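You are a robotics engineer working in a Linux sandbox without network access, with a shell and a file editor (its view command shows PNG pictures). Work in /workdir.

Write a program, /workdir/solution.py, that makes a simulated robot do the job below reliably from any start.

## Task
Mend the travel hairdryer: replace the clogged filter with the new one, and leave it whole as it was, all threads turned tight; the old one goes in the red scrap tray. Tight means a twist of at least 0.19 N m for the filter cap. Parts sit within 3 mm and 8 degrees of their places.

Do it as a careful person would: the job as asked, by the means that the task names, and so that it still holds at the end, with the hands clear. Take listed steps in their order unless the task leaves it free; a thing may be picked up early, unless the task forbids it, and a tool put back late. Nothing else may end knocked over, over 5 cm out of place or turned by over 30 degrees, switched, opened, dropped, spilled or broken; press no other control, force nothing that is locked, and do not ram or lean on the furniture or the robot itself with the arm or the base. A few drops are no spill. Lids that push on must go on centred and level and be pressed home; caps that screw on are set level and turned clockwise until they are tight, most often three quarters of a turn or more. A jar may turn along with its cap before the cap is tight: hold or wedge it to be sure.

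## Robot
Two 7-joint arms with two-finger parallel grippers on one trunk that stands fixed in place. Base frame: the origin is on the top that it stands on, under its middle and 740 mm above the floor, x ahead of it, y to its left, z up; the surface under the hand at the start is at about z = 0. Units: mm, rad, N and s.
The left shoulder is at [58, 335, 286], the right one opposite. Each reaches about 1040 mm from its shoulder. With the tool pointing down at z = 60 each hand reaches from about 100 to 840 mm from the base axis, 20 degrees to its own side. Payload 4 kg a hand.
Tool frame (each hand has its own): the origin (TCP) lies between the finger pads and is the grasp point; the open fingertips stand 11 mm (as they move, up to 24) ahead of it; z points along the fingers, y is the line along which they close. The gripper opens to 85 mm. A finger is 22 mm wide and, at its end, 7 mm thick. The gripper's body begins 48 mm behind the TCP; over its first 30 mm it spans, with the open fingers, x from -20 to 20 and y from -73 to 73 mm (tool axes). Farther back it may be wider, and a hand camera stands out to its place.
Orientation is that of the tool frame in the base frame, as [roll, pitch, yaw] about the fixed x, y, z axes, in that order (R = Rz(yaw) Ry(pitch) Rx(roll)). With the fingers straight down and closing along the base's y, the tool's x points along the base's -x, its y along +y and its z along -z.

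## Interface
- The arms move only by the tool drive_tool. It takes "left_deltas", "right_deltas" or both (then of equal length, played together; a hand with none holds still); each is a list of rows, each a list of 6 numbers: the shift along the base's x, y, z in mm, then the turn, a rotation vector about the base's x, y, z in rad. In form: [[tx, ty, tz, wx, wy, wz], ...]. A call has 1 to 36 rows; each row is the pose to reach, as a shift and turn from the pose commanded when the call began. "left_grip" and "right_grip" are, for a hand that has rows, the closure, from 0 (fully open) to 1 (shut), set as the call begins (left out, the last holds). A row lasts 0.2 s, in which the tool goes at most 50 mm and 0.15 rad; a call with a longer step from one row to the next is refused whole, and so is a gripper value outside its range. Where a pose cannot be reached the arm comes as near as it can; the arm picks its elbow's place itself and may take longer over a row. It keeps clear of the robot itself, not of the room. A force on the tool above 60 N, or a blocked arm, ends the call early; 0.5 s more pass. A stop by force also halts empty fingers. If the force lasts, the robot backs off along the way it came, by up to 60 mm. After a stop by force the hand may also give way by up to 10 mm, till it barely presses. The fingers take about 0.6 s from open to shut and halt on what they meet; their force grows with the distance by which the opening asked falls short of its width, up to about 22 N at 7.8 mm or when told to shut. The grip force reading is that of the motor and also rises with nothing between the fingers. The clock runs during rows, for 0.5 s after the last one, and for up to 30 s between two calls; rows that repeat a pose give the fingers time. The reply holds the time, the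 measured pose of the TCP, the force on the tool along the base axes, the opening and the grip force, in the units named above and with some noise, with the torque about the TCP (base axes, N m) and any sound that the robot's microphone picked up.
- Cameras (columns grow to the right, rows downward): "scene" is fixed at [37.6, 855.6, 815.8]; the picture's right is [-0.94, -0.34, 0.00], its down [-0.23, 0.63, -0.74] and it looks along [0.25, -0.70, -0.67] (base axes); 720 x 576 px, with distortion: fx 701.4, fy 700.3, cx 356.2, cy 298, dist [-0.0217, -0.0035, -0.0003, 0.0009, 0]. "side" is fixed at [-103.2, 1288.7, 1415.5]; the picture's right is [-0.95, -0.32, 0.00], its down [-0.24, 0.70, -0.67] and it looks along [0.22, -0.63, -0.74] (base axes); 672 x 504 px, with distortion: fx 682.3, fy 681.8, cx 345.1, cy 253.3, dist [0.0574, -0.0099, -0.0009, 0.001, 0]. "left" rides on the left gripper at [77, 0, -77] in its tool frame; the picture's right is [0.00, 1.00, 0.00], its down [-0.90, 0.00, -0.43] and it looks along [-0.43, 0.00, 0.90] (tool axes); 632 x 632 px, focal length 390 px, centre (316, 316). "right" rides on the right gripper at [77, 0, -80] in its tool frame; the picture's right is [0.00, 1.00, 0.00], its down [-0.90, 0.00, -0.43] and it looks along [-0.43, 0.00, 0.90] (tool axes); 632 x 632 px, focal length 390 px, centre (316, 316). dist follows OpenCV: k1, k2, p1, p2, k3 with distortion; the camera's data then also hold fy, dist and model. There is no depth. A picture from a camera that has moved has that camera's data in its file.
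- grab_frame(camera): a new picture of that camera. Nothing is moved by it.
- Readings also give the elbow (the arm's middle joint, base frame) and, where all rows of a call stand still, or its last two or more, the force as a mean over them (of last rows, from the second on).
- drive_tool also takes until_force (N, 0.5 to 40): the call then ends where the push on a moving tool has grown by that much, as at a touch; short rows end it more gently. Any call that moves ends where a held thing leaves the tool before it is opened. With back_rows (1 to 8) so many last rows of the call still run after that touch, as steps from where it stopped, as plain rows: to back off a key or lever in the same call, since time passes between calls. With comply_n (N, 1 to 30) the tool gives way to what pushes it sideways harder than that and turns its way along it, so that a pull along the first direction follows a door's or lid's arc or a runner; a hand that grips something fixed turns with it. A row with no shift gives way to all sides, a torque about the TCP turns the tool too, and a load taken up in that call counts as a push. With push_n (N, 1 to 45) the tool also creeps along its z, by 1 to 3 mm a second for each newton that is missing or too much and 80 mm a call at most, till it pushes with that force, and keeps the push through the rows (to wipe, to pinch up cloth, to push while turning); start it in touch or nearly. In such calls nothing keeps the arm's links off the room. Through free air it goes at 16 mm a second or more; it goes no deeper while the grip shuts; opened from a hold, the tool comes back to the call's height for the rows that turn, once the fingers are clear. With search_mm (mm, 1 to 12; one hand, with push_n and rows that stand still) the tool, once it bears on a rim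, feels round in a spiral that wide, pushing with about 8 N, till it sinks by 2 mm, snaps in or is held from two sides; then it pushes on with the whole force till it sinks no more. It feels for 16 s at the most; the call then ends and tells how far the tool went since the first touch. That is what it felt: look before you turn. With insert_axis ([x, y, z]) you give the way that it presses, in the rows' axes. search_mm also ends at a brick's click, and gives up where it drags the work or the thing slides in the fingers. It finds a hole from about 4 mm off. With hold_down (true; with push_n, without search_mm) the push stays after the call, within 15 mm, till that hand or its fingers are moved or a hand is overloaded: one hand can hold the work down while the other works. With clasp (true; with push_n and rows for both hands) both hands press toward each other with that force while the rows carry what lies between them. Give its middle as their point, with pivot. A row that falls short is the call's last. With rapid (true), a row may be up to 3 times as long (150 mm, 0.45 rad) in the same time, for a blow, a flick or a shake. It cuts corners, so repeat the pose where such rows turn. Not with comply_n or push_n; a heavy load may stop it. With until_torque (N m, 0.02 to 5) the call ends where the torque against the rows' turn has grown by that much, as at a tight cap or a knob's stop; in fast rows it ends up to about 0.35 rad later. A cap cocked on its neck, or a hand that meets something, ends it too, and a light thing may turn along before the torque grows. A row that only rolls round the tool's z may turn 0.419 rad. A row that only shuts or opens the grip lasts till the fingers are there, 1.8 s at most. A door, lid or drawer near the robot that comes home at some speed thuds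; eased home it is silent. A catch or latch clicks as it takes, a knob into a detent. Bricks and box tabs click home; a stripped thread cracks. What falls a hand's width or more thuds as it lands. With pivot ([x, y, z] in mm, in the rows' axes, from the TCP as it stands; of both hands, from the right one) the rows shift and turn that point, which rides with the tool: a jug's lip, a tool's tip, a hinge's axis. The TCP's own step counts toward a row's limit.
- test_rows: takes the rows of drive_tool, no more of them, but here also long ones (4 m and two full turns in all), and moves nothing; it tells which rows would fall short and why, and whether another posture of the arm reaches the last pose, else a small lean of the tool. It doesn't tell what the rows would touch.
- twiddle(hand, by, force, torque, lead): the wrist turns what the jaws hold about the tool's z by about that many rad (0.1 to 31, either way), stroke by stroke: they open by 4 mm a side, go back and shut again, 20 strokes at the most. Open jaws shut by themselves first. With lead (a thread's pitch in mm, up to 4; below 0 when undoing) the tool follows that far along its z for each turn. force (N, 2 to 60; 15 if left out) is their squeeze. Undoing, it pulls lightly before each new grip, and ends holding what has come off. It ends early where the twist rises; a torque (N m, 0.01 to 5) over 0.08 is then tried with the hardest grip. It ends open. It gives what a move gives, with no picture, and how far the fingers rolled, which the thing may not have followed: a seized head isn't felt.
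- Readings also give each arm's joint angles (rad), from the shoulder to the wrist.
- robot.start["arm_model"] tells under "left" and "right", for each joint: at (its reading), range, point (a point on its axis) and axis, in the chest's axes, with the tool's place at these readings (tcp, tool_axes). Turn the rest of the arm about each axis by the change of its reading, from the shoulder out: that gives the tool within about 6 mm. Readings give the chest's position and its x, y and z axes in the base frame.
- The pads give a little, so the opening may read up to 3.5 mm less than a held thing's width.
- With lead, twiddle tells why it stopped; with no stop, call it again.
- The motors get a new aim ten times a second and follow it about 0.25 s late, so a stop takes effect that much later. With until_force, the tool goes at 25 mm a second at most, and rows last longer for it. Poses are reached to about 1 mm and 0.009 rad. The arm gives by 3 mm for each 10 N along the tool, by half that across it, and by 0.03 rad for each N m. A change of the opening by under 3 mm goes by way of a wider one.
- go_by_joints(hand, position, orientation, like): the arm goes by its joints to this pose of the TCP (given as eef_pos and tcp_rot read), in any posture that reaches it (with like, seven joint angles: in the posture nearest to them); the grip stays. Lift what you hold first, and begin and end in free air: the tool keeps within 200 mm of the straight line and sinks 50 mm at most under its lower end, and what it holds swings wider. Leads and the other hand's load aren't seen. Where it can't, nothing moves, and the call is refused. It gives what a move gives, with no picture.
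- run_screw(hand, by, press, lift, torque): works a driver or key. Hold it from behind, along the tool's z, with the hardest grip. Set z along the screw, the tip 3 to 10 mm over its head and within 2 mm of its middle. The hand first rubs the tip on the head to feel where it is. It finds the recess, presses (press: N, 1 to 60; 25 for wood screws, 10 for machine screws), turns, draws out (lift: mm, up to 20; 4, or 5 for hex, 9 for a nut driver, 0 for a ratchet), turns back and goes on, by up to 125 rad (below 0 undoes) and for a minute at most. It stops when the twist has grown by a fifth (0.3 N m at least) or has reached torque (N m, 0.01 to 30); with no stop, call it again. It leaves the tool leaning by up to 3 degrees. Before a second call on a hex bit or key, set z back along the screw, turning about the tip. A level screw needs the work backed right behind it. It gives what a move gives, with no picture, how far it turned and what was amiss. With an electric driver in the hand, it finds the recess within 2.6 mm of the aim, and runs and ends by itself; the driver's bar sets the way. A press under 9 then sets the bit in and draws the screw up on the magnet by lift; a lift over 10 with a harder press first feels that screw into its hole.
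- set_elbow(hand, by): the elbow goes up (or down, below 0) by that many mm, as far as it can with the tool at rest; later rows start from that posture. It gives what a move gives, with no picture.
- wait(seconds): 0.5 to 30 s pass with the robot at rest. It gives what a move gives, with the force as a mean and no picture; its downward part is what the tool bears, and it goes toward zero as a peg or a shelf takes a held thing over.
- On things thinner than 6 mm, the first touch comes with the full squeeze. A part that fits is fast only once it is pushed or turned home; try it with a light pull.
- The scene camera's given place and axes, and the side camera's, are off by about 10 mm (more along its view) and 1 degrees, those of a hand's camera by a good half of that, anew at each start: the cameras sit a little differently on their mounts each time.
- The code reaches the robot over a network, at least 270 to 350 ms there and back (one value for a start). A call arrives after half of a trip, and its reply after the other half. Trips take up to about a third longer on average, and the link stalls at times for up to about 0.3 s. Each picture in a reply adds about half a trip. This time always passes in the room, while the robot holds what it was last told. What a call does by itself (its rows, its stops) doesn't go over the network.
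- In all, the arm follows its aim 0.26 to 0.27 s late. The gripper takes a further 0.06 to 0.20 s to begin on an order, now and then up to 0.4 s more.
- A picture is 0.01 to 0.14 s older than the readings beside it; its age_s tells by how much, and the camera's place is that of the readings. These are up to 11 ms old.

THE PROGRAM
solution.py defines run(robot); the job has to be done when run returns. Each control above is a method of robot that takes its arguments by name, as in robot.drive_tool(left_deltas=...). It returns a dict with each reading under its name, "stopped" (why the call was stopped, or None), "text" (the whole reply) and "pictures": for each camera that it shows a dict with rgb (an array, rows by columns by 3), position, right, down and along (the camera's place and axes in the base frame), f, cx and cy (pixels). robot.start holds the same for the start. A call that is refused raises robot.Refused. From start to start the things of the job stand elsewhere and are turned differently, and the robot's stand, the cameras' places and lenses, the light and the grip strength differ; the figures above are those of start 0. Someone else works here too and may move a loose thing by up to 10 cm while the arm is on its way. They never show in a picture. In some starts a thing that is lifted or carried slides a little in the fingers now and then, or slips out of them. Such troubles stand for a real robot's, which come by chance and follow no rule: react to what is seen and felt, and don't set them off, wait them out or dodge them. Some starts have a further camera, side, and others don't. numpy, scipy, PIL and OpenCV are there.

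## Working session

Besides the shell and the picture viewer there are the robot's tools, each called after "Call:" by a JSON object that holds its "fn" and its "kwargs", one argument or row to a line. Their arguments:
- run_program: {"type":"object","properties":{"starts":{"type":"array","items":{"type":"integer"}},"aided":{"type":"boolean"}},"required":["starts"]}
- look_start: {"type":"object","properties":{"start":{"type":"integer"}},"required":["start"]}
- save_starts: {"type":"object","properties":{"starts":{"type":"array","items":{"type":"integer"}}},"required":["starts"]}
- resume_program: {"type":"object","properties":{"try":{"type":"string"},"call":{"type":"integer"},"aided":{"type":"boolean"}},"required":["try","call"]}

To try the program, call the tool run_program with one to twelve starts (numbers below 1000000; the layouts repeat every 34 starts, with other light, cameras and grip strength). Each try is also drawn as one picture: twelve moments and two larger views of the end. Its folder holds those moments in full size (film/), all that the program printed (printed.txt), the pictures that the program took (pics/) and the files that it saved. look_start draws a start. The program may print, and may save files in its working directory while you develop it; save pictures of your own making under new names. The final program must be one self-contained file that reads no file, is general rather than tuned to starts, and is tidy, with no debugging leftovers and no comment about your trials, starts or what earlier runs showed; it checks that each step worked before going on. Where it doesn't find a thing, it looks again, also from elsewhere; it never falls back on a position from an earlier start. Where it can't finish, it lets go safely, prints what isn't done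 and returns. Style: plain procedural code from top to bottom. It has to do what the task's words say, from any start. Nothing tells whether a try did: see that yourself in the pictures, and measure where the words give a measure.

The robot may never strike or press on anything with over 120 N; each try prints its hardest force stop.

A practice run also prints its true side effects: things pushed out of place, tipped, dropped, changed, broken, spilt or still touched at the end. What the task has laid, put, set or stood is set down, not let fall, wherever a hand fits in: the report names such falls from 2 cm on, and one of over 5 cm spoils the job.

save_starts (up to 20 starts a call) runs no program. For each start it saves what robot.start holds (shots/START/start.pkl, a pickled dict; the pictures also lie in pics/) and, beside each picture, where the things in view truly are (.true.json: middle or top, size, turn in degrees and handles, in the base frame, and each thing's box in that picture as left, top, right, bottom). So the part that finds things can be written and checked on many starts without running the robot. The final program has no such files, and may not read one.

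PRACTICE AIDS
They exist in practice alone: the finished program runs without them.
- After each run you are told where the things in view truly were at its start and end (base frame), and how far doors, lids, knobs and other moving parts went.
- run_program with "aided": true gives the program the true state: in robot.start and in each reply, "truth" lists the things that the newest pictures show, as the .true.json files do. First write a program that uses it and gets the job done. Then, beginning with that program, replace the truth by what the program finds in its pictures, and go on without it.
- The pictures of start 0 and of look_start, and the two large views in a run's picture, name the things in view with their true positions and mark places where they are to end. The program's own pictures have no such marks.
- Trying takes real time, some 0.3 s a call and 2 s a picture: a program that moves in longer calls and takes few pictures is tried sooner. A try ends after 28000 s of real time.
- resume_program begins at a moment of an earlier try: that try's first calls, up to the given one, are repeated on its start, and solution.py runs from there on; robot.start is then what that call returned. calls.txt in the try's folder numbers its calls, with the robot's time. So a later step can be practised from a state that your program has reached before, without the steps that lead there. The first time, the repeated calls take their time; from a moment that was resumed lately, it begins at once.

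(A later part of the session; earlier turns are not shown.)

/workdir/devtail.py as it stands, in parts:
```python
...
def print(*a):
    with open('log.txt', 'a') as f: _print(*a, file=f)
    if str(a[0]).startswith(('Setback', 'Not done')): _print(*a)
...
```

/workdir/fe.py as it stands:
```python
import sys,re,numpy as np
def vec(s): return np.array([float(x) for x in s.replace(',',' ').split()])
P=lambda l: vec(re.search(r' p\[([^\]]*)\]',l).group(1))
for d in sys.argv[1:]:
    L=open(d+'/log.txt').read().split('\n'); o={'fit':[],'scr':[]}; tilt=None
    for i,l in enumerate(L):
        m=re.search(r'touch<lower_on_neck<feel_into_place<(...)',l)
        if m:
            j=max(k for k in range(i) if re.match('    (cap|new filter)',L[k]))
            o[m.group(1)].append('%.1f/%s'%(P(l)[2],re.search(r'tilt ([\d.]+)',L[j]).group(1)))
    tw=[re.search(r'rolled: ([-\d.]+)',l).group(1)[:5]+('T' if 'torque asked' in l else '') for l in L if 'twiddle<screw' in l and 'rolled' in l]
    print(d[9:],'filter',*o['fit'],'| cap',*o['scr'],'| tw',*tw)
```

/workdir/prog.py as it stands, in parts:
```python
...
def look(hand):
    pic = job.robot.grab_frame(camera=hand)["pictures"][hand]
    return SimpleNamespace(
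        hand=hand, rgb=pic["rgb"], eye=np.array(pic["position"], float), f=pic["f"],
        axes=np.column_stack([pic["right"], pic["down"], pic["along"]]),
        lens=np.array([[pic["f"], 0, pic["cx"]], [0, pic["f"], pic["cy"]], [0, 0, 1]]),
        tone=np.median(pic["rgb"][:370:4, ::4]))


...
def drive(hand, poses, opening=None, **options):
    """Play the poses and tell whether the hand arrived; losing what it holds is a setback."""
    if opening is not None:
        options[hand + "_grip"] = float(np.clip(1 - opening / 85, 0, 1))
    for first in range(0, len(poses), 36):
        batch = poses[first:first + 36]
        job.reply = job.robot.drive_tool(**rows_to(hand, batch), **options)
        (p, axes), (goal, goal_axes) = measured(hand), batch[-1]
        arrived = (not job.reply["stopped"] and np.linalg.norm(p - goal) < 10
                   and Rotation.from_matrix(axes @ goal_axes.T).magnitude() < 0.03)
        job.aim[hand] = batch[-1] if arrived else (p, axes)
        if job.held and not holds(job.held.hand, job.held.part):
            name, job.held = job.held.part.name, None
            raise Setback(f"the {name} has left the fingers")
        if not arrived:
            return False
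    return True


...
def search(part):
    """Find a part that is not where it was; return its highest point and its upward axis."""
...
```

Call:
{"fn": "run_program", "kwargs": {
  "starts": [2006,2007,2009,2011,2014,2017,2019,2020,2023,2028,2030,2033]
}}

```text
start 2006: the program ran to its end; ended at 437 s after 172 calls; force stops 0; side effects: none; picture: runs/030_start2006/film.png
truly, at the start (base frame, mm): new filter middle [302.0, 376.0, 11.0], turned -34.0 degrees; filter cap middle [203.0, 303.0, 151.0], turned 0.0 degrees; clogged filter middle [203.0, 303.0, 149.0], turned 0.0 degrees; scrap tray top [225.0, 138.0, 4.0], turned -98.0 degrees; long pin row middle [265.0, -17.0, 14.0], turned -94.0 degrees; dryer leaflet middle [566.0, 179.0, 133.0], turned -95.0 degrees; long pin row middle [265.0, -62.0, 14.0], turned -90.0 degrees; short pin row middle [265.0, -107.0, 14.0], turned -86.0 degrees; red scrap tray middle [225.0, 138.0, 13.0], turned -98.0 degrees; long pin row middle [182.0, -37.0, 14.0], turned -94.0 degrees; long pin row middle [265.0, -152.0, 14.0], turned -94.0 degrees; travel dryer middle [268.0, 303.0, 77.0], turned 0.0 degrees; short pin row middle [265.0, -197.0, 14.0], turned -90.0 degrees; brush body middle [182.0, -197.0, 7.0], turned -90.0 degrees; long pin row middle [265.0, -242.0, 14.0], turned -86.0 degrees; hairbrush leaflet middle [581.0, -267.0, 133.0], turned -90.0 degrees
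truly, at the end (base frame, mm): new filter middle [205.0, 303.0, 149.0], turned 137.0 degrees; filter cap middle [204.0, 303.0, 151.0], turned 6.0 degrees; clogged filter middle [226.0, 137.0, 15.0], turned -46.0 degrees; scrap tray top [225.0, 138.0, 4.0], turned -98.0 degrees; travel dryer middle [269.0, 303.0, 77.0], turned 0.0 degrees; red scrap tray middle [225.0, 138.0, 13.0], turned -98.0 degrees; dryer leaflet middle [566.0, 179.0, 133.0], turned -95.0 degrees; long pin row middle [265.0, -17.0, 14.0], turned -94.0 degrees; long pin row middle [182.0, -37.0, 14.0], turned -94.0 degrees
Done: find the dryer, the new filter and the tray
Done: take the cap off
Done: put the clogged filter in the tray
Setback: the new filter has to be taken again from straight above
Done: fit the new filter
Done: screw the cap on tight

start 2007: the program ran to its end; ended at 399 s after 166 calls; force stops 0; side effects: none; picture: runs/030_start2007/film.png
truly, at the start (base frame, mm): new filter middle [165.0, 219.0, 11.0], turned 170.0 degrees; filter cap middle [203.0, 303.0, 151.0], turned 0.0 degrees; clogged filter middle [203.0, 303.0, 149.0], turned 0.0 degrees; scrap tray top [175.0, 101.0, 4.0], turned -87.0 degrees; dryer leaflet middle [508.0, 188.0, 133.0], turned -88.0 degrees; travel dryer middle [268.0, 303.0, 77.0], turned 0.0 degrees; long pin row middle [265.0, -17.0, 14.0], turned -94.0 degrees; long pin row middle [265.0, -62.0, 14.0], turned -90.0 degrees; short pin row middle [265.0, -107.0, 14.0], turned -86.0 degrees
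truly, at the end (base frame, mm): new filter middle [205.0, 304.0, 149.0], turned 90.0 degrees; filter cap middle [204.0, 304.0, 151.0], turned -2.0 degrees; clogged filter middle [176.0, 101.0, 15.0], turned -42.0 degrees; scrap tray top [175.0, 101.0, 4.0], turned -87.0 degrees; travel dryer middle [269.0, 303.0, 77.0], turned 0.0 degrees; red scrap tray middle [175.0, 101.0, 13.0], turned -87.0 degrees; dryer leaflet middle [508.0, 188.0, 133.0], turned -88.0 degrees; long pin row middle [265.0, -17.0, 14.0], turned -94.0 degrees; long pin row middle [182.0, -37.0, 14.0], turned -94.0 degrees
Done: find the dryer, the new filter and the tray
Done: take the cap off
Done: put the clogged filter in the tray
Setback: the new filter is not where it was
Setback: the new filter has to be taken again from straight above
Done: fit the new filter
Done: screw the cap on tight

start 2009: the program ran to its end; ended at 342 s after 122 calls; force stops 0; side effects: none; picture: runs/030_start2009/film.png
truly, at the start (base frame, mm): new filter middle [39.0, 584.0, 11.0], turned 145.0 degrees; filter cap middle [153.0, 553.0, 151.0], turned 0.0 degrees; clogged filter middle [153.0, 553.0, 149.0], turned 0.0 degrees; scrap tray top [207.0, 389.0, 4.0], turned -149.0 degrees; hairbrush leaflet middle [531.0, -17.0, 133.0], turned -90.0 degrees; travel dryer middle [218.0, 553.0, 77.0], turned 0.0 degrees; long pin row middle [215.0, 8.0, 14.0], turned -86.0 degrees; short pin row middle [215.0, 53.0, 14.0], turned -90.0 degrees; long pin row middle [215.0, 98.0, 14.0], turned -94.0 degrees; short pin row middle [215.0, 143.0, 14.0], turned -86.0 degrees; brush grip middle [213.0, -85.0, 9.0], turned -85.0 degrees; long pin row middle [215.0, 188.0, 14.0],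 turned -90.0 degrees; brush body middle [132.0, 53.0, 7.0], turned -90.0 degrees; long pin row middle [215.0, 233.0, 14.0], turned -94.0 degrees; peg block middle [207.0, -192.0, 10.0], turned -90.0 degrees; long pin row middle [132.0, 213.0, 14.0], turned -94.0 degrees
truly, at the end (base frame, mm): new filter middle [154.0, 553.0, 149.0], turned 101.0 degrees; filter cap middle [154.0, 553.0, 151.0], turned 9.0 degrees; clogged filter middle [205.0, 393.0, 15.0], turned 57.0 degrees; scrap tray top [207.0, 390.0, 4.0], turned -149.0 degrees; travel dryer middle [219.0, 554.0, 77.0], turned 0.0 degrees; red scrap tray middle [207.0, 390.0, 13.0], turned -149.0 degrees; dryer leaflet middle [490.0, 441.0, 133.0], turned -91.0 degrees; peg block middle [207.0, -192.0, 10.0], turned -90.0 degrees; long pin row middle [215.0, 233.0, 14.0], turned -94.0 degrees; long pin row middle [132.0, 213.0, 14.0], turned -94.0 degrees
Done: find the dryer, the new filter and the tray
Done: take the cap off
Done: put the clogged filter in the tray
Done: fit the new filter
Done: screw the cap on tight

start 2011: the program ran to its end; ended at 322 s after 123 calls; force stops 0; side effects: none; picture: runs/030_start2011/film.png
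truly, at the start (base frame, mm): new filter middle [64.0, 586.0, 11.0], turned -123.0 degrees; filter cap middle [153.0, 553.0, 151.0], turned 0.0 degrees; clogged filter middle [153.0, 553.0, 149.0], turned 0.0 degrees; scrap tray top [204.0, 422.0, 4.0], turned -159.0 degrees; hairbrush leaflet middle [531.0, -17.0, 133.0], turned -90.0 degrees; travel dryer middle [218.0, 553.0, 77.0], turned 0.0 degrees; short pin row middle [215.0, 53.0, 14.0], turned -90.0 degrees; long pin row middle [215.0, 8.0, 14.0], turned -86.0 degrees; long pin row middle [215.0, 98.0, 14.0], turned -94.0 degrees; short pin row middle [215.0, 143.0, 14.0], turned -86.0 degrees; brush grip middle [213.0, -85.0, 9.0], turned -85.0 degrees; long pin row middle [215.0, 188.0, 14.0], turned -90.0 degrees; long pin row middle [215.0, 233.0, 14.0], turned -94.0 degrees; brush body middle [132.0, 53.0, 7.0], turned -90.0 degrees; peg block middle [207.0, -192.0, 10.0], turned -90.0 degrees; long pin row middle [132.0, 213.0, 14.0], turned -94.0 degrees
truly, at the end (base frame, mm): new filter middle [153.0, 554.0, 149.0], turned -177.0 degrees; filter cap middle [154.0, 554.0, 151.0], turned 5.0 degrees; clogged filter middle [199.0, 428.0, 15.0], turned 70.0 degrees; scrap tray top [204.0, 423.0, 4.0], turned -159.0 degrees; travel dryer middle [219.0, 553.0, 77.0], turned -1.0 degrees; red scrap tray middle [204.0, 423.0, 13.0], turned -159.0 degrees; peg block middle [207.0, -192.0, 10.0], turned -90.0 degrees; long pin row middle [215.0, 233.0, 14.0], turned -94.0 degrees; long pin row middle [132.0, 213.0, 14.0], turned -94.0 degrees; dryer leaflet middle [531.0, 433.0, 133.0], turned -90.0 degrees
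Done: find the dryer, the new filter and the tray
Done: take the cap off
Done: put the clogged filter in the tray
Done: fit the new filter
Done: screw the cap on tight

start 2014: the program ran to its end; ended at 101 s after 55 calls; force stops 0; side effects: none; picture: runs/030_start2014/film.png
truly, at the start (base frame, mm): new filter middle [333.0, 185.0, 11.0], turned -98.0 degrees; filter cap middle [203.0, 303.0, 151.0], turned 0.0 degrees; scrap tray top [210.0, 138.0, 4.0], turned -104.0 degrees; travel dryer middle [268.0, 303.0, 77.0], turned 0.0 degrees; long pin row middle [265.0, -17.0, 14.0], turned -94.0 degrees; long pin row middle [265.0, -62.0, 14.0], turned -90.0 degrees; short pin row middle [265.0, -107.0, 14.0], turned -86.0 degrees; dryer leaflet middle [575.0, 174.0, 133.0], turned -88.0 degrees; long pin row middle [265.0, -152.0, 14.0], turned -94.0 degrees; long pin row middle [182.0, -37.0, 14.0], turned -94.0 degrees; red scrap tray middle [210.0, 138.0, 13.0], turned -104.0 degrees; short pin row middle [265.0, -197.0, 14.0], turned -90.0 degrees; brush body middle [182.0, -197.0, 7.0], turned -90.0 degrees; long pin row middle [265.0, -242.0, 14.0], turned -86.0 degrees; hairbrush leaflet middle [581.0, -267.0, 133.0], turned -90.0 degrees
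truly, at the end (base frame, mm): new filter middle [333.0, 185.0, 11.0], turned -98.0 degrees; filter cap middle [203.0, 303.0, 151.0], turned 0.0 degrees; clogged filter middle [203.0, 303.0, 149.0], turned 0.0 degrees; scrap tray top [210.0, 138.0, 4.0], turned -104.0 degrees; travel dryer middle [268.0, 303.0, 77.0], turned 0.0 degrees; red scrap tray middle [210.0, 138.0, 13.0], turned -104.0 degrees; long pin row middle [265.0, -17.0, 14.0], turned -94.0 degrees; long pin row middle [182.0, -37.0, 14.0], turned -94.0 degrees; dryer leaflet middle [575.0, 174.0, 133.0], turned -88.0 degrees; long pin row middle [265.0, -62.0, 14.0], turned -90.0 degrees
Done: find the dryer, the new filter and the tray
Setback: the fingers did not get down around the cap
Setback: no hand gets at the cap
Setback: no hand gets at the cap
Setback: no hand gets at the cap
Setback: no hand gets at the cap
Setback: no hand gets at the cap
Setback: no hand gets at the cap
Setback: no hand gets at the cap
Setback: no hand gets at the cap
Setback: no hand gets at the cap
Setback: no hand gets at the cap
Setback: no hand gets at the cap
Not done: take the cap off
Not done: put the clogged filter in the tray
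Not done: fit the new filter
Not done: screw the cap on tight

start 2017: the program ran to its end; ended at 315 s after 115 calls; force stops 0; side effects: none; picture: runs/030_start2017/film.png
truly, at the start (base frame, mm): new filter middle [271.0, 221.0, 11.0], turned 87.0 degrees; filter cap middle [203.0, 303.0, 151.0], turned 0.0 degrees; clogged filter middle [203.0, 303.0, 149.0], turned 0.0 degrees; scrap tray top [121.0, 165.0, 4.0], turned -10.0 degrees; long pin row middle [265.0, -17.0, 14.0], turned -94.0 degrees; dryer leaflet middle [557.0, 189.0, 133.0], turned -90.0 degrees; long pin row middle [265.0, -62.0, 14.0], turned -90.0 degrees; short pin row middle [265.0, -107.0, 14.0], turned -86.0 degrees; long pin row middle [182.0, -37.0, 14.0], turned -94.0 degrees; travel dryer middle [268.0, 303.0, 77.0], turned 0.0 degrees; long pin row middle [265.0, -152.0, 14.0], turned -94.0 degrees; short pin row middle [265.0, -197.0, 14.0], turned -90.0 degrees; red scrap tray middle [121.0, 165.0, 13.0], turned -10.0 degrees; brush body middle [182.0, -197.0, 7.0], turned -90.0 degrees; hairbrush leaflet middle [581.0, -267.0, 133.0], turned -90.0 degrees
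truly, at the end (base frame, mm): new filter middle [205.0, 303.0, 149.0], turned -170.0 degrees; filter cap middle [204.0, 303.0, 151.0], turned 7.0 degrees; clogged filter middle [121.0, 164.0, 15.0], turned 41.0 degrees; scrap tray top [121.0, 165.0, 4.0], turned -10.0 degrees; travel dryer middle [269.0, 303.0, 77.0], turned 0.0 degrees; red scrap tray middle [121.0, 165.0, 13.0], turned -10.0 degrees; dryer leaflet middle [557.0, 189.0, 133.0], turned -90.0 degrees; long pin row middle [265.0, -17.0, 14.0], turned -94.0 degrees; long pin row middle [182.0, -37.0, 14.0], turned -94.0 degrees
Done: find the dryer, the new filter and the tray
Done: take the cap off
Done: put the clogged filter in the tray
Done: fit the new filter
Done: screw the cap on tight

start 2019: the program ran to its end; ended at 361 s after 154 calls; force stops 0; side effects: none; picture: runs/030_start2019/film.png
truly, at the start (base frame, mm): new filter middle [304.0, 165.0, 11.0], turned -124.0 degrees; filter cap middle [203.0, 303.0, 151.0], turned 0.0 degrees; clogged filter middle [203.0, 303.0, 149.0], turned 0.0 degrees; scrap tray top [182.0, 152.0, 4.0], turned -97.0 degrees; dryer leaflet middle [520.0, 175.0, 133.0], turned -91.0 degrees; long pin row middle [265.0, -17.0, 14.0], turned -94.0 degrees; long pin row middle [265.0, -62.0, 14.0], turned -90.0 degrees; travel dryer middle [268.0, 303.0, 77.0], turned 0.0 degrees; short pin row middle [265.0, -107.0, 14.0], turned -86.0 degrees; long pin row middle [182.0, -37.0, 14.0], turned -94.0 degrees; long pin row middle [265.0, -152.0, 14.0], turned -94.0 degrees; short pin row middle [265.0, -197.0, 14.0], turned -90.0 degrees; red scrap tray middle [182.0, 152.0, 13.0], turned -97.0 degrees; brush body middle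 [182.0, -197.0, 7.0], turned -90.0 degrees; hairbrush leaflet middle [581.0, -267.0, 133.0], turned -90.0 degrees; long pin row middle [265.0, -242.0, 14.0], turned -86.0 degrees
truly, at the end (base frame, mm): new filter middle [204.0, 304.0, 149.0], turned 140.0 degrees; filter cap middle [203.0, 304.0, 151.0], turned -1.0 degrees; clogged filter middle [185.0, 152.0, 15.0], turned -26.0 degrees; scrap tray top [182.0, 152.0, 4.0], turned -97.0 degrees; travel dryer middle [268.0, 303.0, 77.0], turned 0.0 degrees; red scrap tray middle [182.0, 152.0, 13.0], turned -97.0 degrees; dryer leaflet middle [520.0, 175.0, 133.0], turned -91.0 degrees; long pin row middle [265.0, -17.0, 14.0], turned -94.0 degrees; long pin row middle [182.0, -37.0, 14.0], turned -94.0 degrees
Done: find the dryer, the new filter and the tray
Done: take the cap off
Done: put the clogged filter in the tray
Done: fit the new filter
Done: screw the cap on tight

start 2020: the program ran to its end; ended at 454 s after 234 calls; force stops 0; side effects: none; picture: runs/030_start2020/film.png
truly, at the start (base frame, mm): new filter middle [367.0, 209.0, 11.0], turned -100.0 degrees; filter cap middle [203.0, 303.0, 151.0], turned 0.0 degrees; clogged filter middle [203.0, 303.0, 149.0], turned 0.0 degrees; scrap tray top [166.0, 163.0, 4.0], turned -105.0 degrees; long pin row middle [265.0, -17.0, 14.0], turned -94.0 degrees; dryer leaflet middle [563.0, 188.0, 133.0], turned -92.0 degrees; long pin row middle [265.0, -62.0, 14.0], turned -90.0 degrees; short pin row middle [265.0, -107.0, 14.0], turned -86.0 degrees; long pin row middle [182.0, -37.0, 14.0], turned -94.0 degrees; long pin row middle [265.0, -152.0, 14.0], turned -94.0 degrees; travel dryer middle [268.0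, 303.0, 77.0], turned 0.0 degrees; short pin row middle [265.0, -197.0, 14.0], turned -90.0 degrees; red scrap tray middle [166.0, 163.0, 13.0], turned -105.0 degrees; brush body middle [182.0, -197.0, 7.0], turned -90.0 degrees; long pin row middle [265.0, -242.0, 14.0], turned -86.0 degrees; hairbrush leaflet middle [581.0, -267.0, 133.0], turned -90.0 degrees
truly, at the end (base frame, mm): new filter middle [203.0, 302.0, 149.0], turned -118.0 degrees; filter cap middle [203.0, 303.0, 151.0], turned -130.0 degrees; clogged filter middle [165.0, 162.0, 15.0], turned -54.0 degrees; scrap tray top [166.0, 163.0, 4.0], turned -105.0 degrees; travel dryer middle [268.0, 303.0, 77.0], turned 0.0 degrees; red scrap tray middle [166.0, 163.0, 13.0], turned -105.0 degrees; dryer leaflet middle [563.0, 188.0, 133.0], turned -92.0 degrees; long pin row middle [265.0, -17.0, 14.0], turned -94.0 degrees; long pin row middle [182.0, -37.0, 14.0], turned -94.0 degrees
Done: find the dryer, the new filter and the tray
Done: take the cap off
Done: put the clogged filter in the tray
Done: fit the new filter
Done: screw the cap on tight

start 2023: the program ran to its end; ended at 513 s after 259 calls; force stops 0; side effects: none; picture: runs/030_start2023/film.png
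truly, at the start (base frame, mm): new filter middle [212.0, 383.0, 11.0], turned 142.0 degrees; filter cap middle [153.0, 553.0, 151.0], turned 0.0 degrees; clogged filter middle [153.0, 553.0, 149.0], turned 0.0 degrees; scrap tray top [42.0, 504.0, 4.0], turned 180.0 degrees; hairbrush leaflet middle [531.0, -17.0, 133.0], turned -90.0 degrees; travel dryer middle [218.0, 553.0, 77.0], turned 0.0 degrees; short pin row middle [215.0, 53.0, 14.0], turned -90.0 degrees; long pin row middle [215.0, 8.0, 14.0], turned -86.0 degrees; long pin row middle [215.0, 98.0, 14.0], turned -94.0 degrees; short pin row middle [215.0, 143.0, 14.0], turned -86.0 degrees; brush grip middle [213.0, -85.0, 9.0], turned -85.0 degrees; long pin row middle [215.0, 188.0, 14.0], turned -90.0 degrees; brush body middle [132.0, 53.0, 7.0], turned -90.0 degrees; long pin row middle [215.0, 233.0, 14.0], turned -94.0 degrees; red scrap tray middle [42.0, 504.0, 13.0], turned 180.0 degrees; peg block middle [207.0, -192.0, 10.0], turned -90.0 degrees
truly, at the end (base frame, mm): new filter middle [153.0, 553.0, 149.0], turned -60.0 degrees; filter cap middle [153.0, 554.0, 151.0], turned -142.0 degrees; clogged filter middle [41.0, 506.0, 15.0], turned 54.0 degrees; scrap tray top [42.0, 504.0, 4.0], turned 180.0 degrees; travel dryer middle [218.0, 553.0, 77.0], turned -1.0 degrees; red scrap tray middle [42.0, 504.0, 13.0], turned 180.0 degrees; peg block middle [207.0, -192.0, 10.0], turned -90.0 degrees; long pin row middle [215.0, 233.0, 14.0], turned -94.0 degrees; dryer leaflet middle [520.0, 430.0, 133.0], turned -94.0 degrees; long pin row middle [132.0, 213.0, 14.0], turned -94.0 degrees
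Done: find the dryer, the new filter and the tray
Done: take the cap off
Done: put the clogged filter in the tray
Setback: the new filter has to be taken again from straight above
Done: fit the new filter
Done: screw the cap on tight

start 2028: the program ran to its end; ended at 326 s after 135 calls; force stops 0; side effects: none; picture: runs/030_start2028/film.png
truly, at the start (base frame, mm): new filter middle [199.0, 65.0, 11.0], turned 36.0 degrees; filter cap middle [203.0, 303.0, 151.0], turned 0.0 degrees; clogged filter middle [203.0, 303.0, 149.0], turned 0.0 degrees; scrap tray top [196.0, 178.0, 4.0], turned -14.0 degrees; travel dryer middle [268.0, 303.0, 77.0], turned 0.0 degrees; dryer leaflet middle [581.0, 183.0, 133.0], turned -90.0 degrees; long pin row middle [265.0, -17.0, 14.0], turned -94.0 degrees; long pin row middle [265.0, -62.0, 14.0], turned -90.0 degrees; short pin row middle [265.0, -107.0, 14.0], turned -86.0 degrees; long pin row middle [182.0, -37.0, 14.0], turned -94.0 degrees; red scrap tray middle [196.0, 178.0, 13.0], turned -14.0 degrees; long pin row middle [265.0, -152.0, 14.0], turned -94.0 degrees
truly, at the end (base frame, mm): new filter middle [204.0, 303.0, 149.0], turned 7.0 degrees; filter cap middle [204.0, 303.0, 151.0], turned 6.0 degrees; clogged filter middle [197.0, 179.0, 15.0], turned 7.0 degrees; scrap tray top [196.0, 178.0, 4.0], turned -14.0 degrees; travel dryer middle [269.0, 303.0, 77.0], turned 0.0 degrees; red scrap tray middle [196.0, 178.0, 13.0], turned -14.0 degrees; long pin row middle [265.0, -17.0, 14.0], turned -94.0 degrees; dryer leaflet middle [581.0, 183.0, 133.0], turned -90.0 degrees; long pin row middle [182.0, -37.0, 14.0], turned -94.0 degrees
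Done: find the dryer, the new filter and the tray
Done: take the cap off
Done: put the clogged filter in the tray
Done: fit the new filter
Done: screw the cap on tight

start 2030: the program ran to its end; ended at 316 s after 121 calls; force stops 0; side effects: none; picture: runs/030_start2030/film.png
truly, at the start (base frame, mm): new filter middle [381.0, 192.0, 11.0], turned -102.0 degrees; filter cap middle [203.0, 303.0, 151.0], turned 0.0 degrees; clogged filter middle [203.0, 303.0, 149.0], turned 0.0 degrees; scrap tray top [193.0, 179.0, 4.0], turned -59.0 degrees; dryer leaflet middle [558.0, 184.0, 133.0], turned -94.0 degrees; long pin row middle [265.0, -17.0, 14.0], turned -94.0 degrees; travel dryer middle [268.0, 303.0, 77.0], turned 0.0 degrees; long pin row middle [265.0, -62.0, 14.0], turned -90.0 degrees; short pin row middle [265.0, -107.0, 14.0], turned -86.0 degrees; long pin row middle [182.0, -37.0, 14.0], turned -94.0 degrees; red scrap tray middle [193.0, 179.0, 13.0], turned -59.0 degrees; long pin row middle [265.0, -152.0, 14.0], turned -94.0 degrees; short pin row middle [265.0, -197.0, 14.0], turned -90.0 degrees
truly, at the end (base frame, mm): new filter middle [205.0, 303.0, 149.0], turned -129.0 degrees; filter cap middle [204.0, 303.0, 151.0], turned 0.0 degrees; clogged filter middle [196.0, 178.0, 15.0], turned -11.0 degrees; scrap tray top [193.0, 179.0, 4.0], turned -59.0 degrees; travel dryer middle [269.0, 303.0, 77.0], turned 1.0 degrees; red scrap tray middle [193.0, 179.0, 13.0], turned -59.0 degrees; dryer leaflet middle [558.0, 184.0, 133.0], turned -94.0 degrees; long pin row middle [265.0, -17.0, 14.0], turned -94.0 degrees; long pin row middle [182.0, -37.0, 14.0], turned -94.0 degrees
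Done: find the dryer, the new filter and the tray
Done: take the cap off
Done: put the clogged filter in the tray
Done: fit the new filter
Done: screw the cap on tight

start 2033: the program ran to its end; ended at 360 s after 149 calls; force stops 0; side effects: none; picture: runs/030_start2033/film.png
truly, at the start (base frame, mm): new filter middle [350.0, 178.0, 11.0], turned -22.0 degrees; filter cap middle [253.0, 303.0, 151.0], turned 0.0 degrees; clogged filter middle [253.0, 303.0, 149.0], turned 0.0 degrees; scrap tray top [240.0, 153.0, 4.0], turned -99.0 degrees; travel dryer middle [318.0, 303.0, 77.0], turned 0.0 degrees; dryer leaflet middle [601.0, 184.0, 133.0], turned -89.0 degrees; long pin row middle [315.0, -17.0, 14.0], turned -94.0 degrees; long pin row middle [315.0, -62.0, 14.0], turned -90.0 degrees; short pin row middle [315.0, -107.0, 14.0], turned -86.0 degrees; long pin row middle [315.0, -152.0, 14.0], turned -94.0 degrees; hairbrush leaflet middle [631.0, -267.0, 133.0], turned -90.0 degrees; short pin row middle [315.0, -197.0, 14.0], turned -90.0 degrees; red scrap tray middle [240.0, 153.0, 13.0], turned -99.0 degrees
truly, at the end (base frame, mm): new filter middle [254.0, 302.0, 149.0], turned -99.0 degrees; filter cap middle [254.0, 302.0, 151.0], turned -6.0 degrees; clogged filter middle [241.0, 153.0, 15.0], turned -82.0 degrees; scrap tray top [240.0, 153.0, 4.0], turned -99.0 degrees; travel dryer middle [319.0, 303.0, 77.0], turned 0.0 degrees; red scrap tray middle [240.0, 153.0, 13.0], turned -99.0 degrees; dryer leaflet middle [601.0, 184.0, 133.0], turned -89.0 degrees; long pin row middle [315.0, -17.0, 14.0], turned -94.0 degrees; long pin row middle [232.0, -37.0, 14.0], turned -94.0 degrees
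Done: find the dryer, the new filter and the tray
Done: take the cap off
Done: put the clogged filter in the tray
Done: fit the new filter
Done: screw the cap on tight
```

View /workdir/runs/030_start2014/film.png

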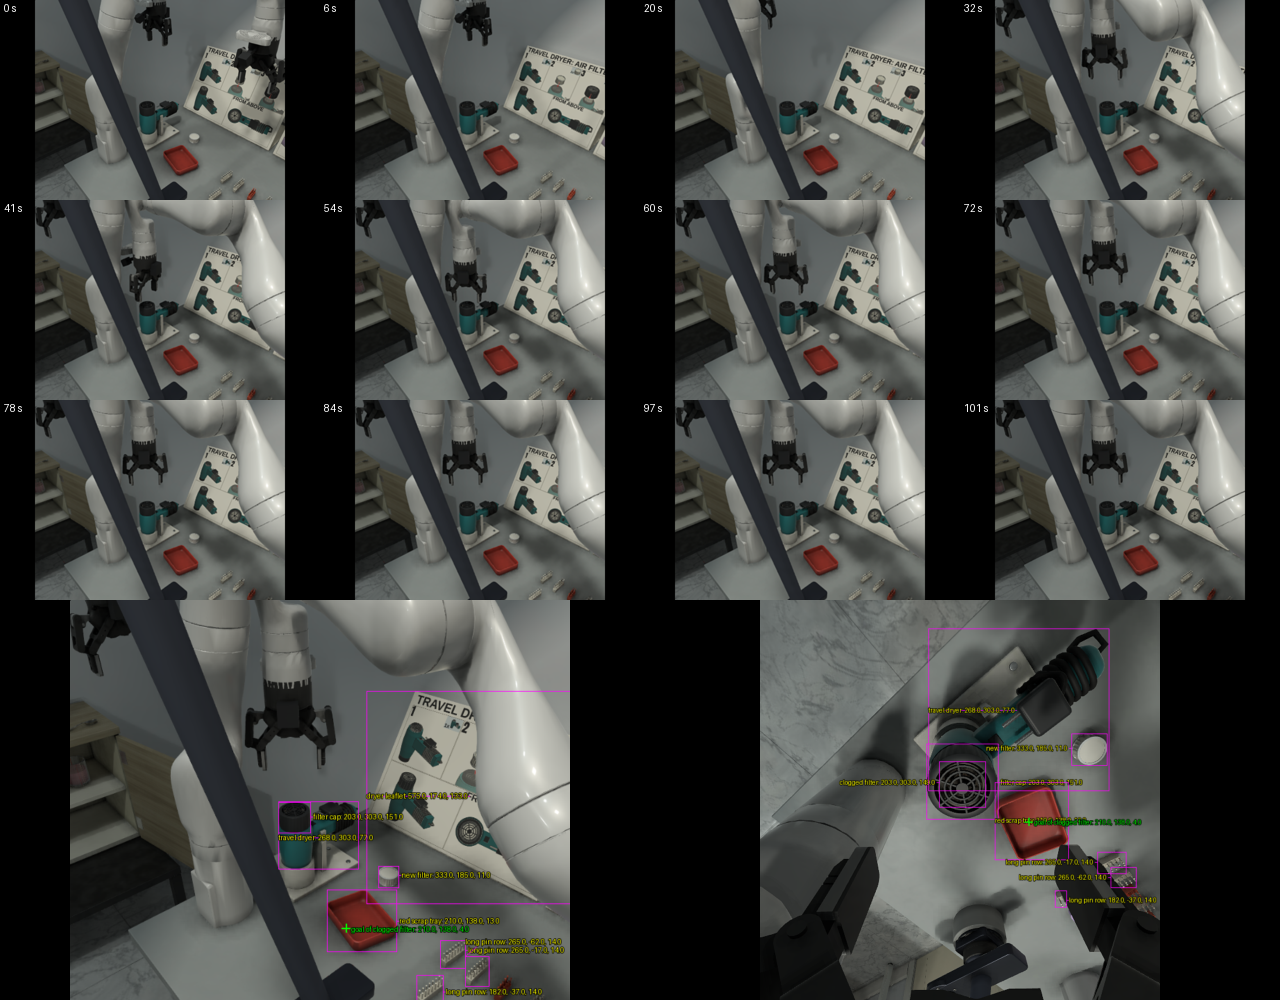

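```bash
cd /workdir && tr '\n' '|' < runs/030_start2014/calls.txt | sed 's/drive_tool/D/g;s/grab_frame/G/g' | cut -c1-700; ls runs/030_start2014/pics | tr '\n' ' '; cat prog.py devtail.py > solution.py
```

```text
1 5.8 s D|2 13.5 s D|3 13.8 s G|4 16.4 s D|5 16.8 s G|6 19.4 s D|7 19.7 s G|8 22.4 s D|9 22.7 s G|10 31.4 s D|11 31.7 s G|12 35.3 s D|13 35.6 s G|14 41.3 s D|15 41.6 s G|16 44.6 s D|17 44.9 s G|18 48.3 s D|19 48.6 s G|20 50.1 s D|21 50.4 s G|22 51.8 s D|23 52.8 s D|24 53.9 s D|25 56.5 s D|26 58.6 s D|27 59.9 s D|28 61.3 s D|29 61.6 s G|30 62.9 s D|31 63.2 s G|32 64.9 s D|33 65.2 s G|34 68.7 s D|35 69.8 s D|36 71.8 s D|37 72.9 s D|38 74.9 s D|39 76.0 s D|40 78.0 s D|41 79.1 s D|42 81.1 s D|43 82.2 s D|44 84.3 s D|45 85.3 s D|46 87.5 s D|47 88.5 s D|48 90.5 s D|49 91.6 s D|50 93.7 s D|51 94.7 s D|52 96.9 s D|53 98.0 s D|54 99.6 s D|55 100.7 s D|
000_left.json 000_left.png 000_right.json 000_right.png 000_scene.json 000_scene.png 000_side.json 000_side.png 005_left.json 005_left.png 007_left.json 007_left.png 010_left.json 010_left.png 012_left.json 012_left.png 015_right.json 015_right.png 017_right.json 017_right.png 020_right.json 020_right.png 022_right.json 022_right.png 025_right.json 025_right.png 027_right.json 027_right.png 037_right.json 037_right.png 039_right.json 039_right.png 041_right.json 041_right.png 
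```

Call:
{"fn": "run_program", "kwargs": {
  "starts": [2014,2020,2023],
  "aided": true
}}

```text
start 2014: the program ran to its end; ended at 463 s after 146 calls; force stops 0; side effects: none; picture: runs/031_start2014/film.png
truly, at the start (base frame, mm): new filter middle [333.0, 185.0, 11.0], turned -98.0 degrees; filter cap middle [203.0, 303.0, 151.0], turned 0.0 degrees; scrap tray top [210.0, 138.0, 4.0], turned -104.0 degrees; travel dryer middle [268.0, 303.0, 77.0], turned 0.0 degrees; long pin row middle [265.0, -17.0, 14.0], turned -94.0 degrees; long pin row middle [265.0, -62.0, 14.0], turned -90.0 degrees; short pin row middle [265.0, -107.0, 14.0], turned -86.0 degrees; dryer leaflet middle [575.0, 174.0, 133.0], turned -88.0 degrees; long pin row middle [265.0, -152.0, 14.0], turned -94.0 degrees; long pin row middle [182.0, -37.0, 14.0], turned -94.0 degrees; red scrap tray middle [210.0, 138.0, 13.0], turned -104.0 degrees; short pin row middle [265.0, -197.0, 14.0], turned -90.0 degrees; brush body middle [182.0, -197.0, 7.0], turned -90.0 degrees; long pin row middle [265.0, -242.0, 14.0], turned -86.0 degrees; hairbrush leaflet middle [581.0, -267.0, 133.0], turned -90.0 degrees
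truly, at the end (base frame, mm): new filter middle [203.0, 304.0, 149.0], turned 153.0 degrees; filter cap middle [203.0, 304.0, 151.0], turned 121.0 degrees; clogged filter middle [209.0, 137.0, 15.0], turned 119.0 degrees; scrap tray top [210.0, 138.0, 4.0], turned -104.0 degrees; travel dryer middle [268.0, 303.0, 77.0], turned -1.0 degrees; red scrap tray middle [210.0, 138.0, 13.0], turned -104.0 degrees; long pin row middle [265.0, -17.0, 14.0], turned -94.0 degrees; dryer leaflet middle [575.0, 174.0, 133.0], turned -88.0 degrees; long pin row middle [182.0, -37.0, 14.0], turned -94.0 degrees
Setback: the new filter met nothing in the dryer
Setback: the cap met nothing in the dryer

start 2020: the program ran to its end; ended at 323 s after 128 calls; force stops 0; side effects: none; picture: runs/031_start2020/film.png
truly, at the start (base frame, mm): new filter middle [367.0, 209.0, 11.0], turned -100.0 degrees; filter cap middle [203.0, 303.0, 151.0], turned 0.0 degrees; clogged filter middle [203.0, 303.0, 149.0], turned 0.0 degrees; scrap tray top [166.0, 163.0, 4.0], turned -105.0 degrees; long pin row middle [265.0, -17.0, 14.0], turned -94.0 degrees; dryer leaflet middle [563.0, 188.0, 133.0], turned -92.0 degrees; long pin row middle [265.0, -62.0, 14.0], turned -90.0 degrees; short pin row middle [265.0, -107.0, 14.0], turned -86.0 degrees; long pin row middle [182.0, -37.0, 14.0], turned -94.0 degrees; long pin row middle [265.0, -152.0, 14.0], turned -94.0 degrees; travel dryer middle [268.0, 303.0, 77.0], turned 0.0 degrees; short pin row middle [265.0, -197.0, 14.0], turned -90.0 degrees; red scrap tray middle [166.0, 163.0, 13.0], turned -105.0 degrees; brush body middle [182.0, -197.0, 7.0], turned -90.0 degrees; long pin row middle [265.0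, -242.0, 14.0], turned -86.0 degrees; hairbrush leaflet middle [581.0, -267.0, 133.0], turned -90.0 degrees
truly, at the end (base frame, mm): new filter middle [205.0, 302.0, 149.0], turned -118.0 degrees; filter cap middle [204.0, 303.0, 151.0], turned -3.0 degrees; clogged filter middle [167.0, 161.0, 15.0], turned -53.0 degrees; scrap tray top [166.0, 163.0, 4.0], turned -105.0 degrees; travel dryer middle [269.0, 303.0, 77.0], turned 0.0 degrees; red scrap tray middle [166.0, 163.0, 13.0], turned -105.0 degrees; dryer leaflet middle [563.0, 188.0, 133.0], turned -92.0 degrees; long pin row middle [265.0, -17.0, 14.0], turned -94.0 degrees; long pin row middle [182.0, -37.0, 14.0], turned -94.0 degrees

start 2023: the program ran to its end; ended at 389 s after 161 calls; force stops 0; side effects: none; picture: runs/031_start2023/film.png
truly, at the start (base frame, mm): new filter middle [212.0, 383.0, 11.0], turned 142.0 degrees; filter cap middle [153.0, 553.0, 151.0], turned 0.0 degrees; clogged filter middle [153.0, 553.0, 149.0], turned 0.0 degrees; scrap tray top [42.0, 504.0, 4.0], turned 180.0 degrees; hairbrush leaflet middle [531.0, -17.0, 133.0], turned -90.0 degrees; travel dryer middle [218.0, 553.0, 77.0], turned 0.0 degrees; short pin row middle [215.0, 53.0, 14.0], turned -90.0 degrees; long pin row middle [215.0, 8.0, 14.0], turned -86.0 degrees; long pin row middle [215.0, 98.0, 14.0], turned -94.0 degrees; short pin row middle [215.0, 143.0, 14.0], turned -86.0 degrees; brush grip middle [213.0, -85.0, 9.0], turned -85.0 degrees; long pin row middle [215.0, 188.0, 14.0], turned -90.0 degrees; brush body middle [132.0, 53.0, 7.0], turned -90.0 degrees; long pin row middle [215.0, 233.0, 14.0], turned -94.0 degrees; red scrap tray middle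 [42.0, 504.0, 13.0], turned 180.0 degrees; peg block middle [207.0, -192.0, 10.0], turned -90.0 degrees
truly, at the end (base frame, mm): new filter middle [155.0, 553.0, 149.0], turned -57.0 degrees; filter cap middle [154.0, 553.0, 151.0], turned -78.0 degrees; clogged filter middle [42.0, 507.0, 15.0], turned 54.0 degrees; scrap tray top [42.0, 504.0, 4.0], turned 180.0 degrees; travel dryer middle [219.0, 552.0, 77.0], turned -1.0 degrees; red scrap tray middle [42.0, 504.0, 13.0], turned 180.0 degrees; peg block middle [207.0, -192.0, 10.0], turned -90.0 degrees; long pin row middle [215.0, 233.0, 14.0], turned -94.0 degrees; dryer leaflet middle [520.0, 430.0, 133.0], turned -94.0 degrees; long pin row middle [132.0, 213.0, 14.0], turned -94.0 degrees
Setback: the new filter has to be taken again from straight above
Setback: the cap is not where it was
```

```bash
cd /workdir && python3 fe.py runs/031_*; grep -n 'touch<\|Setback' runs/031_start2014/log.txt | sed 's/ q\[[^]]*\]//' | cut -c1-230; grep -B9 -m1 'met nothing' runs/031_start2014/log.txt | sed 's/ q\[[^]]*\]//' | cut -c1-200
```

```text
start2014 filter 172.2/0.2 166.9/0.3 166.9/0.1 | cap 168.6/0.0 163.7/0.1 | tw 5.812 3.56T
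start2020 filter 172.3/0.3 167.2/0.4 | cap 165.6/0.4 | tw 9.215T
start2023 filter 167.4/0.3 | cap 170.8/0.2 165.7/0.1 | tw 9.128T
46:#24 56s drive touch<take<pick_up<take_cap_off r p[201.7, 303.0, 160.3] r[-0.0, 0.74] w75.2  
54:#33 187s drive touch<set_down<set_aside<take_cap_off r p[332.4, 73.6, 27.8] r[0.0, 1.24] w56.5 stopped in row 19 (right hand): the force on the tool changed by as much as was asked; the 
73:#47 205s drive touch<take<pick_up<scrap_old_filter r p[204.7, 302.1, 167.1] r[-0.0, 0.75] w56.5  
82:#56 224s drive touch<set_down<scrap_old_filter<insist r p[209.9, 136.8, 33.8] r[-0.0, 2.82] w38.4 stopped in row 21 (right hand): the force on the tool changed by as much as was asked; the 
105:#72 243s drive touch<take<pick_up<bring_over_neck r p[333.3, 184.6, 28.1] r[0.0, 2.66] w56.2  
120:#82 261s drive touch<lower_on_neck<feel_into_place<fit_new_filter r p[204.6, 304.2, 172.2] r[0.0, 0.76] w38.5 stopped in row 9 (right hand): the force on the tool changed by as much as was asked; the  
127:#87 268s drive touch<lower_on_neck<feel_into_place<fit_new_filter r p[202.3, 303.9, 166.9] r[0.0, 0.76] w38.5  ['right hand out of reach, approached as far as the arm can: row 13 (row 13: the arm would meet the other arm; shor
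128:Setback: the new filter met nothing in the dryer
145:#99 282s drive touch<lower_on_neck<feel_into_place<fit_new_filter r p[202.0, 303.7, 166.9] r[0.0, 0.75] w38.5 stopped in row 9 (right hand): the force on the tool changed by as much as was asked; the  
170:#116 304s drive touch<take<pick_up<bring_over_neck r p[332.8, 73.6, 24.8] r[-0.0, 1.23] w74.9  
185:#126 320s drive touch<lower_on_neck<feel_into_place<screw_cap_on r p[202.0, 305.3, 168.6] r[0.0, 0.75] w55.9  ['right hand out of reach, approached as far as the arm can: row 8 (row 8: the arm would meet the other arm; short b
186:Setback: the cap met nothing in the dryer
203:#138 334s drive touch<lower_on_neck<feel_into_place<screw_cap_on r p[202.4, 304.7, 163.7] r[0.0, 0.74] w55.9 stopped in row 3 (right hand): the force on the tool changed by as much as was asked; the  
#81 258s drive home_in<lower_on_neck<feel_into_place<fit_new_filter r p[203.8, 302.8, 179.1] r[0.0, 0.76] w38.5  
#82 261s drive touch<lower_on_neck<feel_into_place<fit_new_filter r p[204.6, 304.2, 172.2] r[0.0, 0.76] w38.5 stopped in row 9 (right hand): the force on the tool changed by as much as was asked; the 
#83 262s drive feel_into_place<fit_new_filter<insist<run r p[204.9, 304.5, 182.1] r[0.0, 0.76] w38.5  
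#84 look right look<feel_into_place<fit_new_filter<insist
    TRUTH [('new filter', [205.0, 305.0, 164.0], 154.0, 0), ('filter cap', [333.0, 74.0, 16.0], -32.0, 0), ('clogged filter', [209.0, 137.0, 15.0], 119.0, 0)]
    new filter: level[202.  299.9 169.6] top[205.6 303.7 175.5] score 1.57 tilt 0.3 tone 0.79 contrast 0.72
#85 264s drive home_in<lower_on_neck<feel_into_place<fit_new_filter r p[202.8, 301.8, 182.1] r[0.0, 0.76] w38.5  
#86 265s drive home_in<lower_on_neck<feel_into_place<fit_new_filter r p[202.9, 303.0, 178.9] r[0.0, 0.76] w38.5  
#87 268s drive touch<lower_on_neck<feel_into_place<fit_new_filter r p[202.3, 303.9, 166.9] r[0.0, 0.76] w38.5  ['right hand out of reach, approached as far as the arm can: row 13 (row 13: the arm woul
Setback: the new filter met nothing in the dryer
```

```bash
cd /workdir && sed -n '1,50p' runs/031_start2014/log.txt | grep -v 'TRUTH\|look \|^    ' | cut -c1-290 | sed 's/<find_things<insist<run//;s/<take_cap_off<insist//'; grep -h 'would meet' runs/0[12]*/log.txt runs/031*/log.txt | sed 's/.*\(drive\|twidd\|set_e\|go_by\) \([a-z_]*\).*\(the arm would meet[^;]*\).*/\2 \3/' | cut -c1-80 | sort | uniq -c | sort -rn | head; grep -l 'meet the other arm' runs/*/log.txt
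```

```text
#1 6s drive travel<use<look_around<find_things r p[318.7, -330.0, 399.8] r[-0.0, -0.0] w85.0 q[0.5, -0.2, 0.4, 1.7, 0.1, 1.6, -0.1]  
#2 14s drive look_around l p[243.6, 145.9, 399.6] r[-0.0, -0.78] w85.1 q[2.7, 0.3, 2.3, 1.7, -0.2, 1.6, 0.4]  
#4 16s drive look_around l p[319.0, 329.2, 398.7] r[0.0, 0.0] w85.1 q[2.3, 0.2, 2.6, 1.7, -0.1, 1.6, 0.3]  
#6 19s drive look_around l p[241.6, 513.5, 399.2] r[0.0, 0.78] w85.1 q[1.7, 0.2, 2.7, 1.7, -0.1, 1.6, 0.2]  
#8 22s drive look_around l p[60.2, 590.4, 398.8] r[-0.0, 1.57] w85.1 q[0.9, 0.2, 2.7, 1.7, -0.1, 1.6, 0.2]  
#10 32s drive calibrate_on r p[202.2, 302.4, 281.0] r[0.0, 0.75] w85.0 q[1.4, 0.9, 0.1, 0.5, -0.1, 1.7, -0.6]  
#12 36s drive calibrate_on r p[203.4, 301.7, 215.8] r[0.0, -0.56] w85.0 q[1.4, 0.9, 0.3, 0.7, -0.2, 1.5, -1.8]  
#14 42s drive calibrate_on r p[203.6, 302.0, 215.5] r[0.0, 1.86] w85.0 q[1.3, 0.9, -0.1, 0.7, 0.1, 1.5, 0.5]  ['right hand out of reach, approached as far as the arm can: row 21 (row 21: the arm would meet the other arm; short by 0.0 mm and 0.052 rad)']
#16 45s drive calibrate_on r p[202.9, 301.4, 192.0] r[0.0, 1.04] w85.0 q[1.3, 0.9, -0.0, 0.8, 0.0, 1.4, -0.3]  
Done: find the dryer, the new filter and the tray
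#18 49s drive travel<pick_up r p[202.8, 302.2, 219.7] r[-0.0, 0.74] w75.2 q[1.4, 0.9, 0.0, 0.7, -0.0, 1.5, -0.6]  
#20 51s drive pick_up<run r p[203.3, 302.4, 202.1] r[-0.0, 0.74] w75.2 q[1.4, 0.9, 0.0, 0.8, -0.0, 1.5, -0.6]  
#22 53s drive home_in<take<pick_up<take_cap_off r p[202.4, 301.5, 198.4] r[-0.0, 0.74] w75.2 q[1.4, 0.9, 0.0, 0.8, -0.0, 1.5, -0.6]  
#23 54s drive home_in<take<pick_up<take_cap_off r p[202.8, 301.9, 195.2] r[-0.0, 0.74] w75.2 q[1.4, 0.9, 0.0, 0.8, -0.0, 1.5, -0.6]  
#24 56s drive touch<take<pick_up<take_cap_off r p[201.7, 303.0, 160.3] r[-0.0, 0.74] w75.2 q[1.4, 0.9, 0.0, 0.8, -0.0, 1.4, -0.6]  
#25 128s twidd twiddle<take<pick_up<take_cap_off r p[203.4, 302.2, 163.7] r[0.0, 1.44] w70.2 q[1.3, 1.0, -0.2, 0.8, 0.1, 1.4, 0.0]  ['fingers rolled: -5.952', 'strokes: 7']
#26 173s twidd twiddle<take<pick_up<take_cap_off r p[206.4, 301.8, 173.5] r[0.02, 1.61] w56.5 q[1.3, 1.0, -0.2, 0.7, 0.2, 1.5, 0.2] it has come off its thread and is still held ['fingers rolled: -6.458', 'strokes: 4']
#27 175s drive take<pick_up r p[205.8, 302.4, 198.0] r[0.02, 1.61] w56.5 q[1.3, 1.0, -0.2, 0.7, 0.2, 1.5, 0.2]  
#28 176s drive rise<take<pick_up<take_cap_off r p[206.9, 302.8, 218.9] r[0.02, 1.61] w56.5 q[1.3, 1.0, -0.2, 0.6, 0.2, 1.6, 0.2]  
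      5 travel the arm would meet the other arm
      3 look_around the arm would meet the other arm
      3 calibrate_on the arm would meet the robot's body
      2 touch the arm would meet the other arm
      1 rise the arm would meet the other arm
      1 calibrate_on the arm would meet the other arm
      1 #97 test (row 10: the arm would meet the other arm; short by 8.0 mm and 0.105 ra
      1 #96 test (row 10: the arm would meet the other arm; short by 12.0 mm and 0.122 r
      1 #95 test (row 9: the arm would meet the other arm; short by 4.0 mm and 0.052 rad
      1 #95 test (row 25: the arm would meet the robot's body; short by 1.0 mm and 1.728
runs/013_start12/log.txt
runs/013_start13/log.txt
runs/013_start2/log.txt
runs/013_start7/log.txt
runs/014_start20/log.txt
runs/014_start21/log.txt
runs/014_start24/log.txt
runs/014_start27/log.txt
runs/018_start33/log.txt
runs/031_start2014/log.txt
```

```bash
cd /workdir && python3 - <<'E'
import glob,re,numpy as np,json
def vec(s): return np.array([float(x) for x in s.replace(',',' ').split()])
out=[]
for f in sorted(glob.glob('runs/0[23]*/log.txt')+glob.glob('runs/01[789]*/log.txt')):
    L=open(f).read().split('\n')
    i=next((k for k,l in enumerate(L) if 'twiddle<take' in l),None)
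    if i is None or ' r p[20' not in L[i]: continue
    lq=[l for l in L[:i] if re.search(r' l p\[',l)][-1]
    q=vec(re.search(r' q\[([^\]]*)\]',lq).group(1)); az=-q[0]+(np.pi if q[1]<0 else 0)
    e=420*np.sin(abs(q[1]))*np.array([np.cos(az),np.sin(az)])
    cal=[l for l in L[:i] if 'drive calibrate_on' in l]
    yaw=vec(re.search(r' r\[([^\]]*)\]',L[i-1]).group(1))[1]
    out.append((round(e[0]),round(e[1]),float(q[0]),float(q[1]),float(q[2]),'yaw',float(yaw),re.search(r"rolled: ([-\d.]+)', 'strokes: (\d+)",L[i]).groups(),sum('would meet' in l for l in L),f[5:-8]))
for o in sorted(out)[::2]+sorted(out)[-2:]: print(*o)
E
```

```text
-201 0 0.0 -0.5 1.0 yaw 0.75 ('-10.996', '5') 0 029_start1030
-163 -16 -0.1 -0.4 1.0 yaw 0.76 ('-10.996', '5') 0 025_start301
-122 -25 -0.2 -0.3 0.9 yaw 0.75 ('-10.821', '5') 0 025_start313
-119 -37 -0.3 -0.3 0.9 yaw 0.75 ('-10.821', '5') 0 023_start102
-119 -37 -0.3 -0.3 0.9 yaw 0.75 ('-10.821', '5') 0 024_start204
-119 -37 -0.3 -0.3 0.9 yaw 0.75 ('-10.821', '5') 0 026_start303
-114 -48 -0.4 -0.3 0.8 yaw 0.75 ('-10.821', '5') 0 023_start110
-114 -48 -0.4 -0.3 0.8 yaw 0.75 ('-10.821', '5') 0 029_start110
-114 -48 -0.4 -0.3 0.9 yaw 0.75 ('-10.821', '5') 0 024_start216
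-114 -48 -0.4 -0.3 0.9 yaw 0.76 ('-10.821', '5') 0 023_start7
-109 -60 -0.5 -0.3 0.8 yaw 0.75 ('-10.647', '5') 0 024_start214
-73 -40 -0.5 -0.2 0.8 yaw 0.75 ('-10.821', '5') 0 019_start1
-45 -70 -1.0 -0.2 0.5 yaw 0.75 ('-10.489', '5') 0 022_start12
-30 -78 -1.2 -0.2 0.3 yaw 0.75 ('-10.489', '5') 0 025_start305
-3 -42 -1.5 -0.1 0.0 yaw 0.75 ('-10.489', '5') 0 026_start304
-3 -42 -1.5 -0.1 0.0 yaw 0.75 ('-10.489', '5') 0 026_start304
52 -65 0.9 0.2 2.7 yaw 0.74 ('-5.952', '7') 7 031_start2014
```

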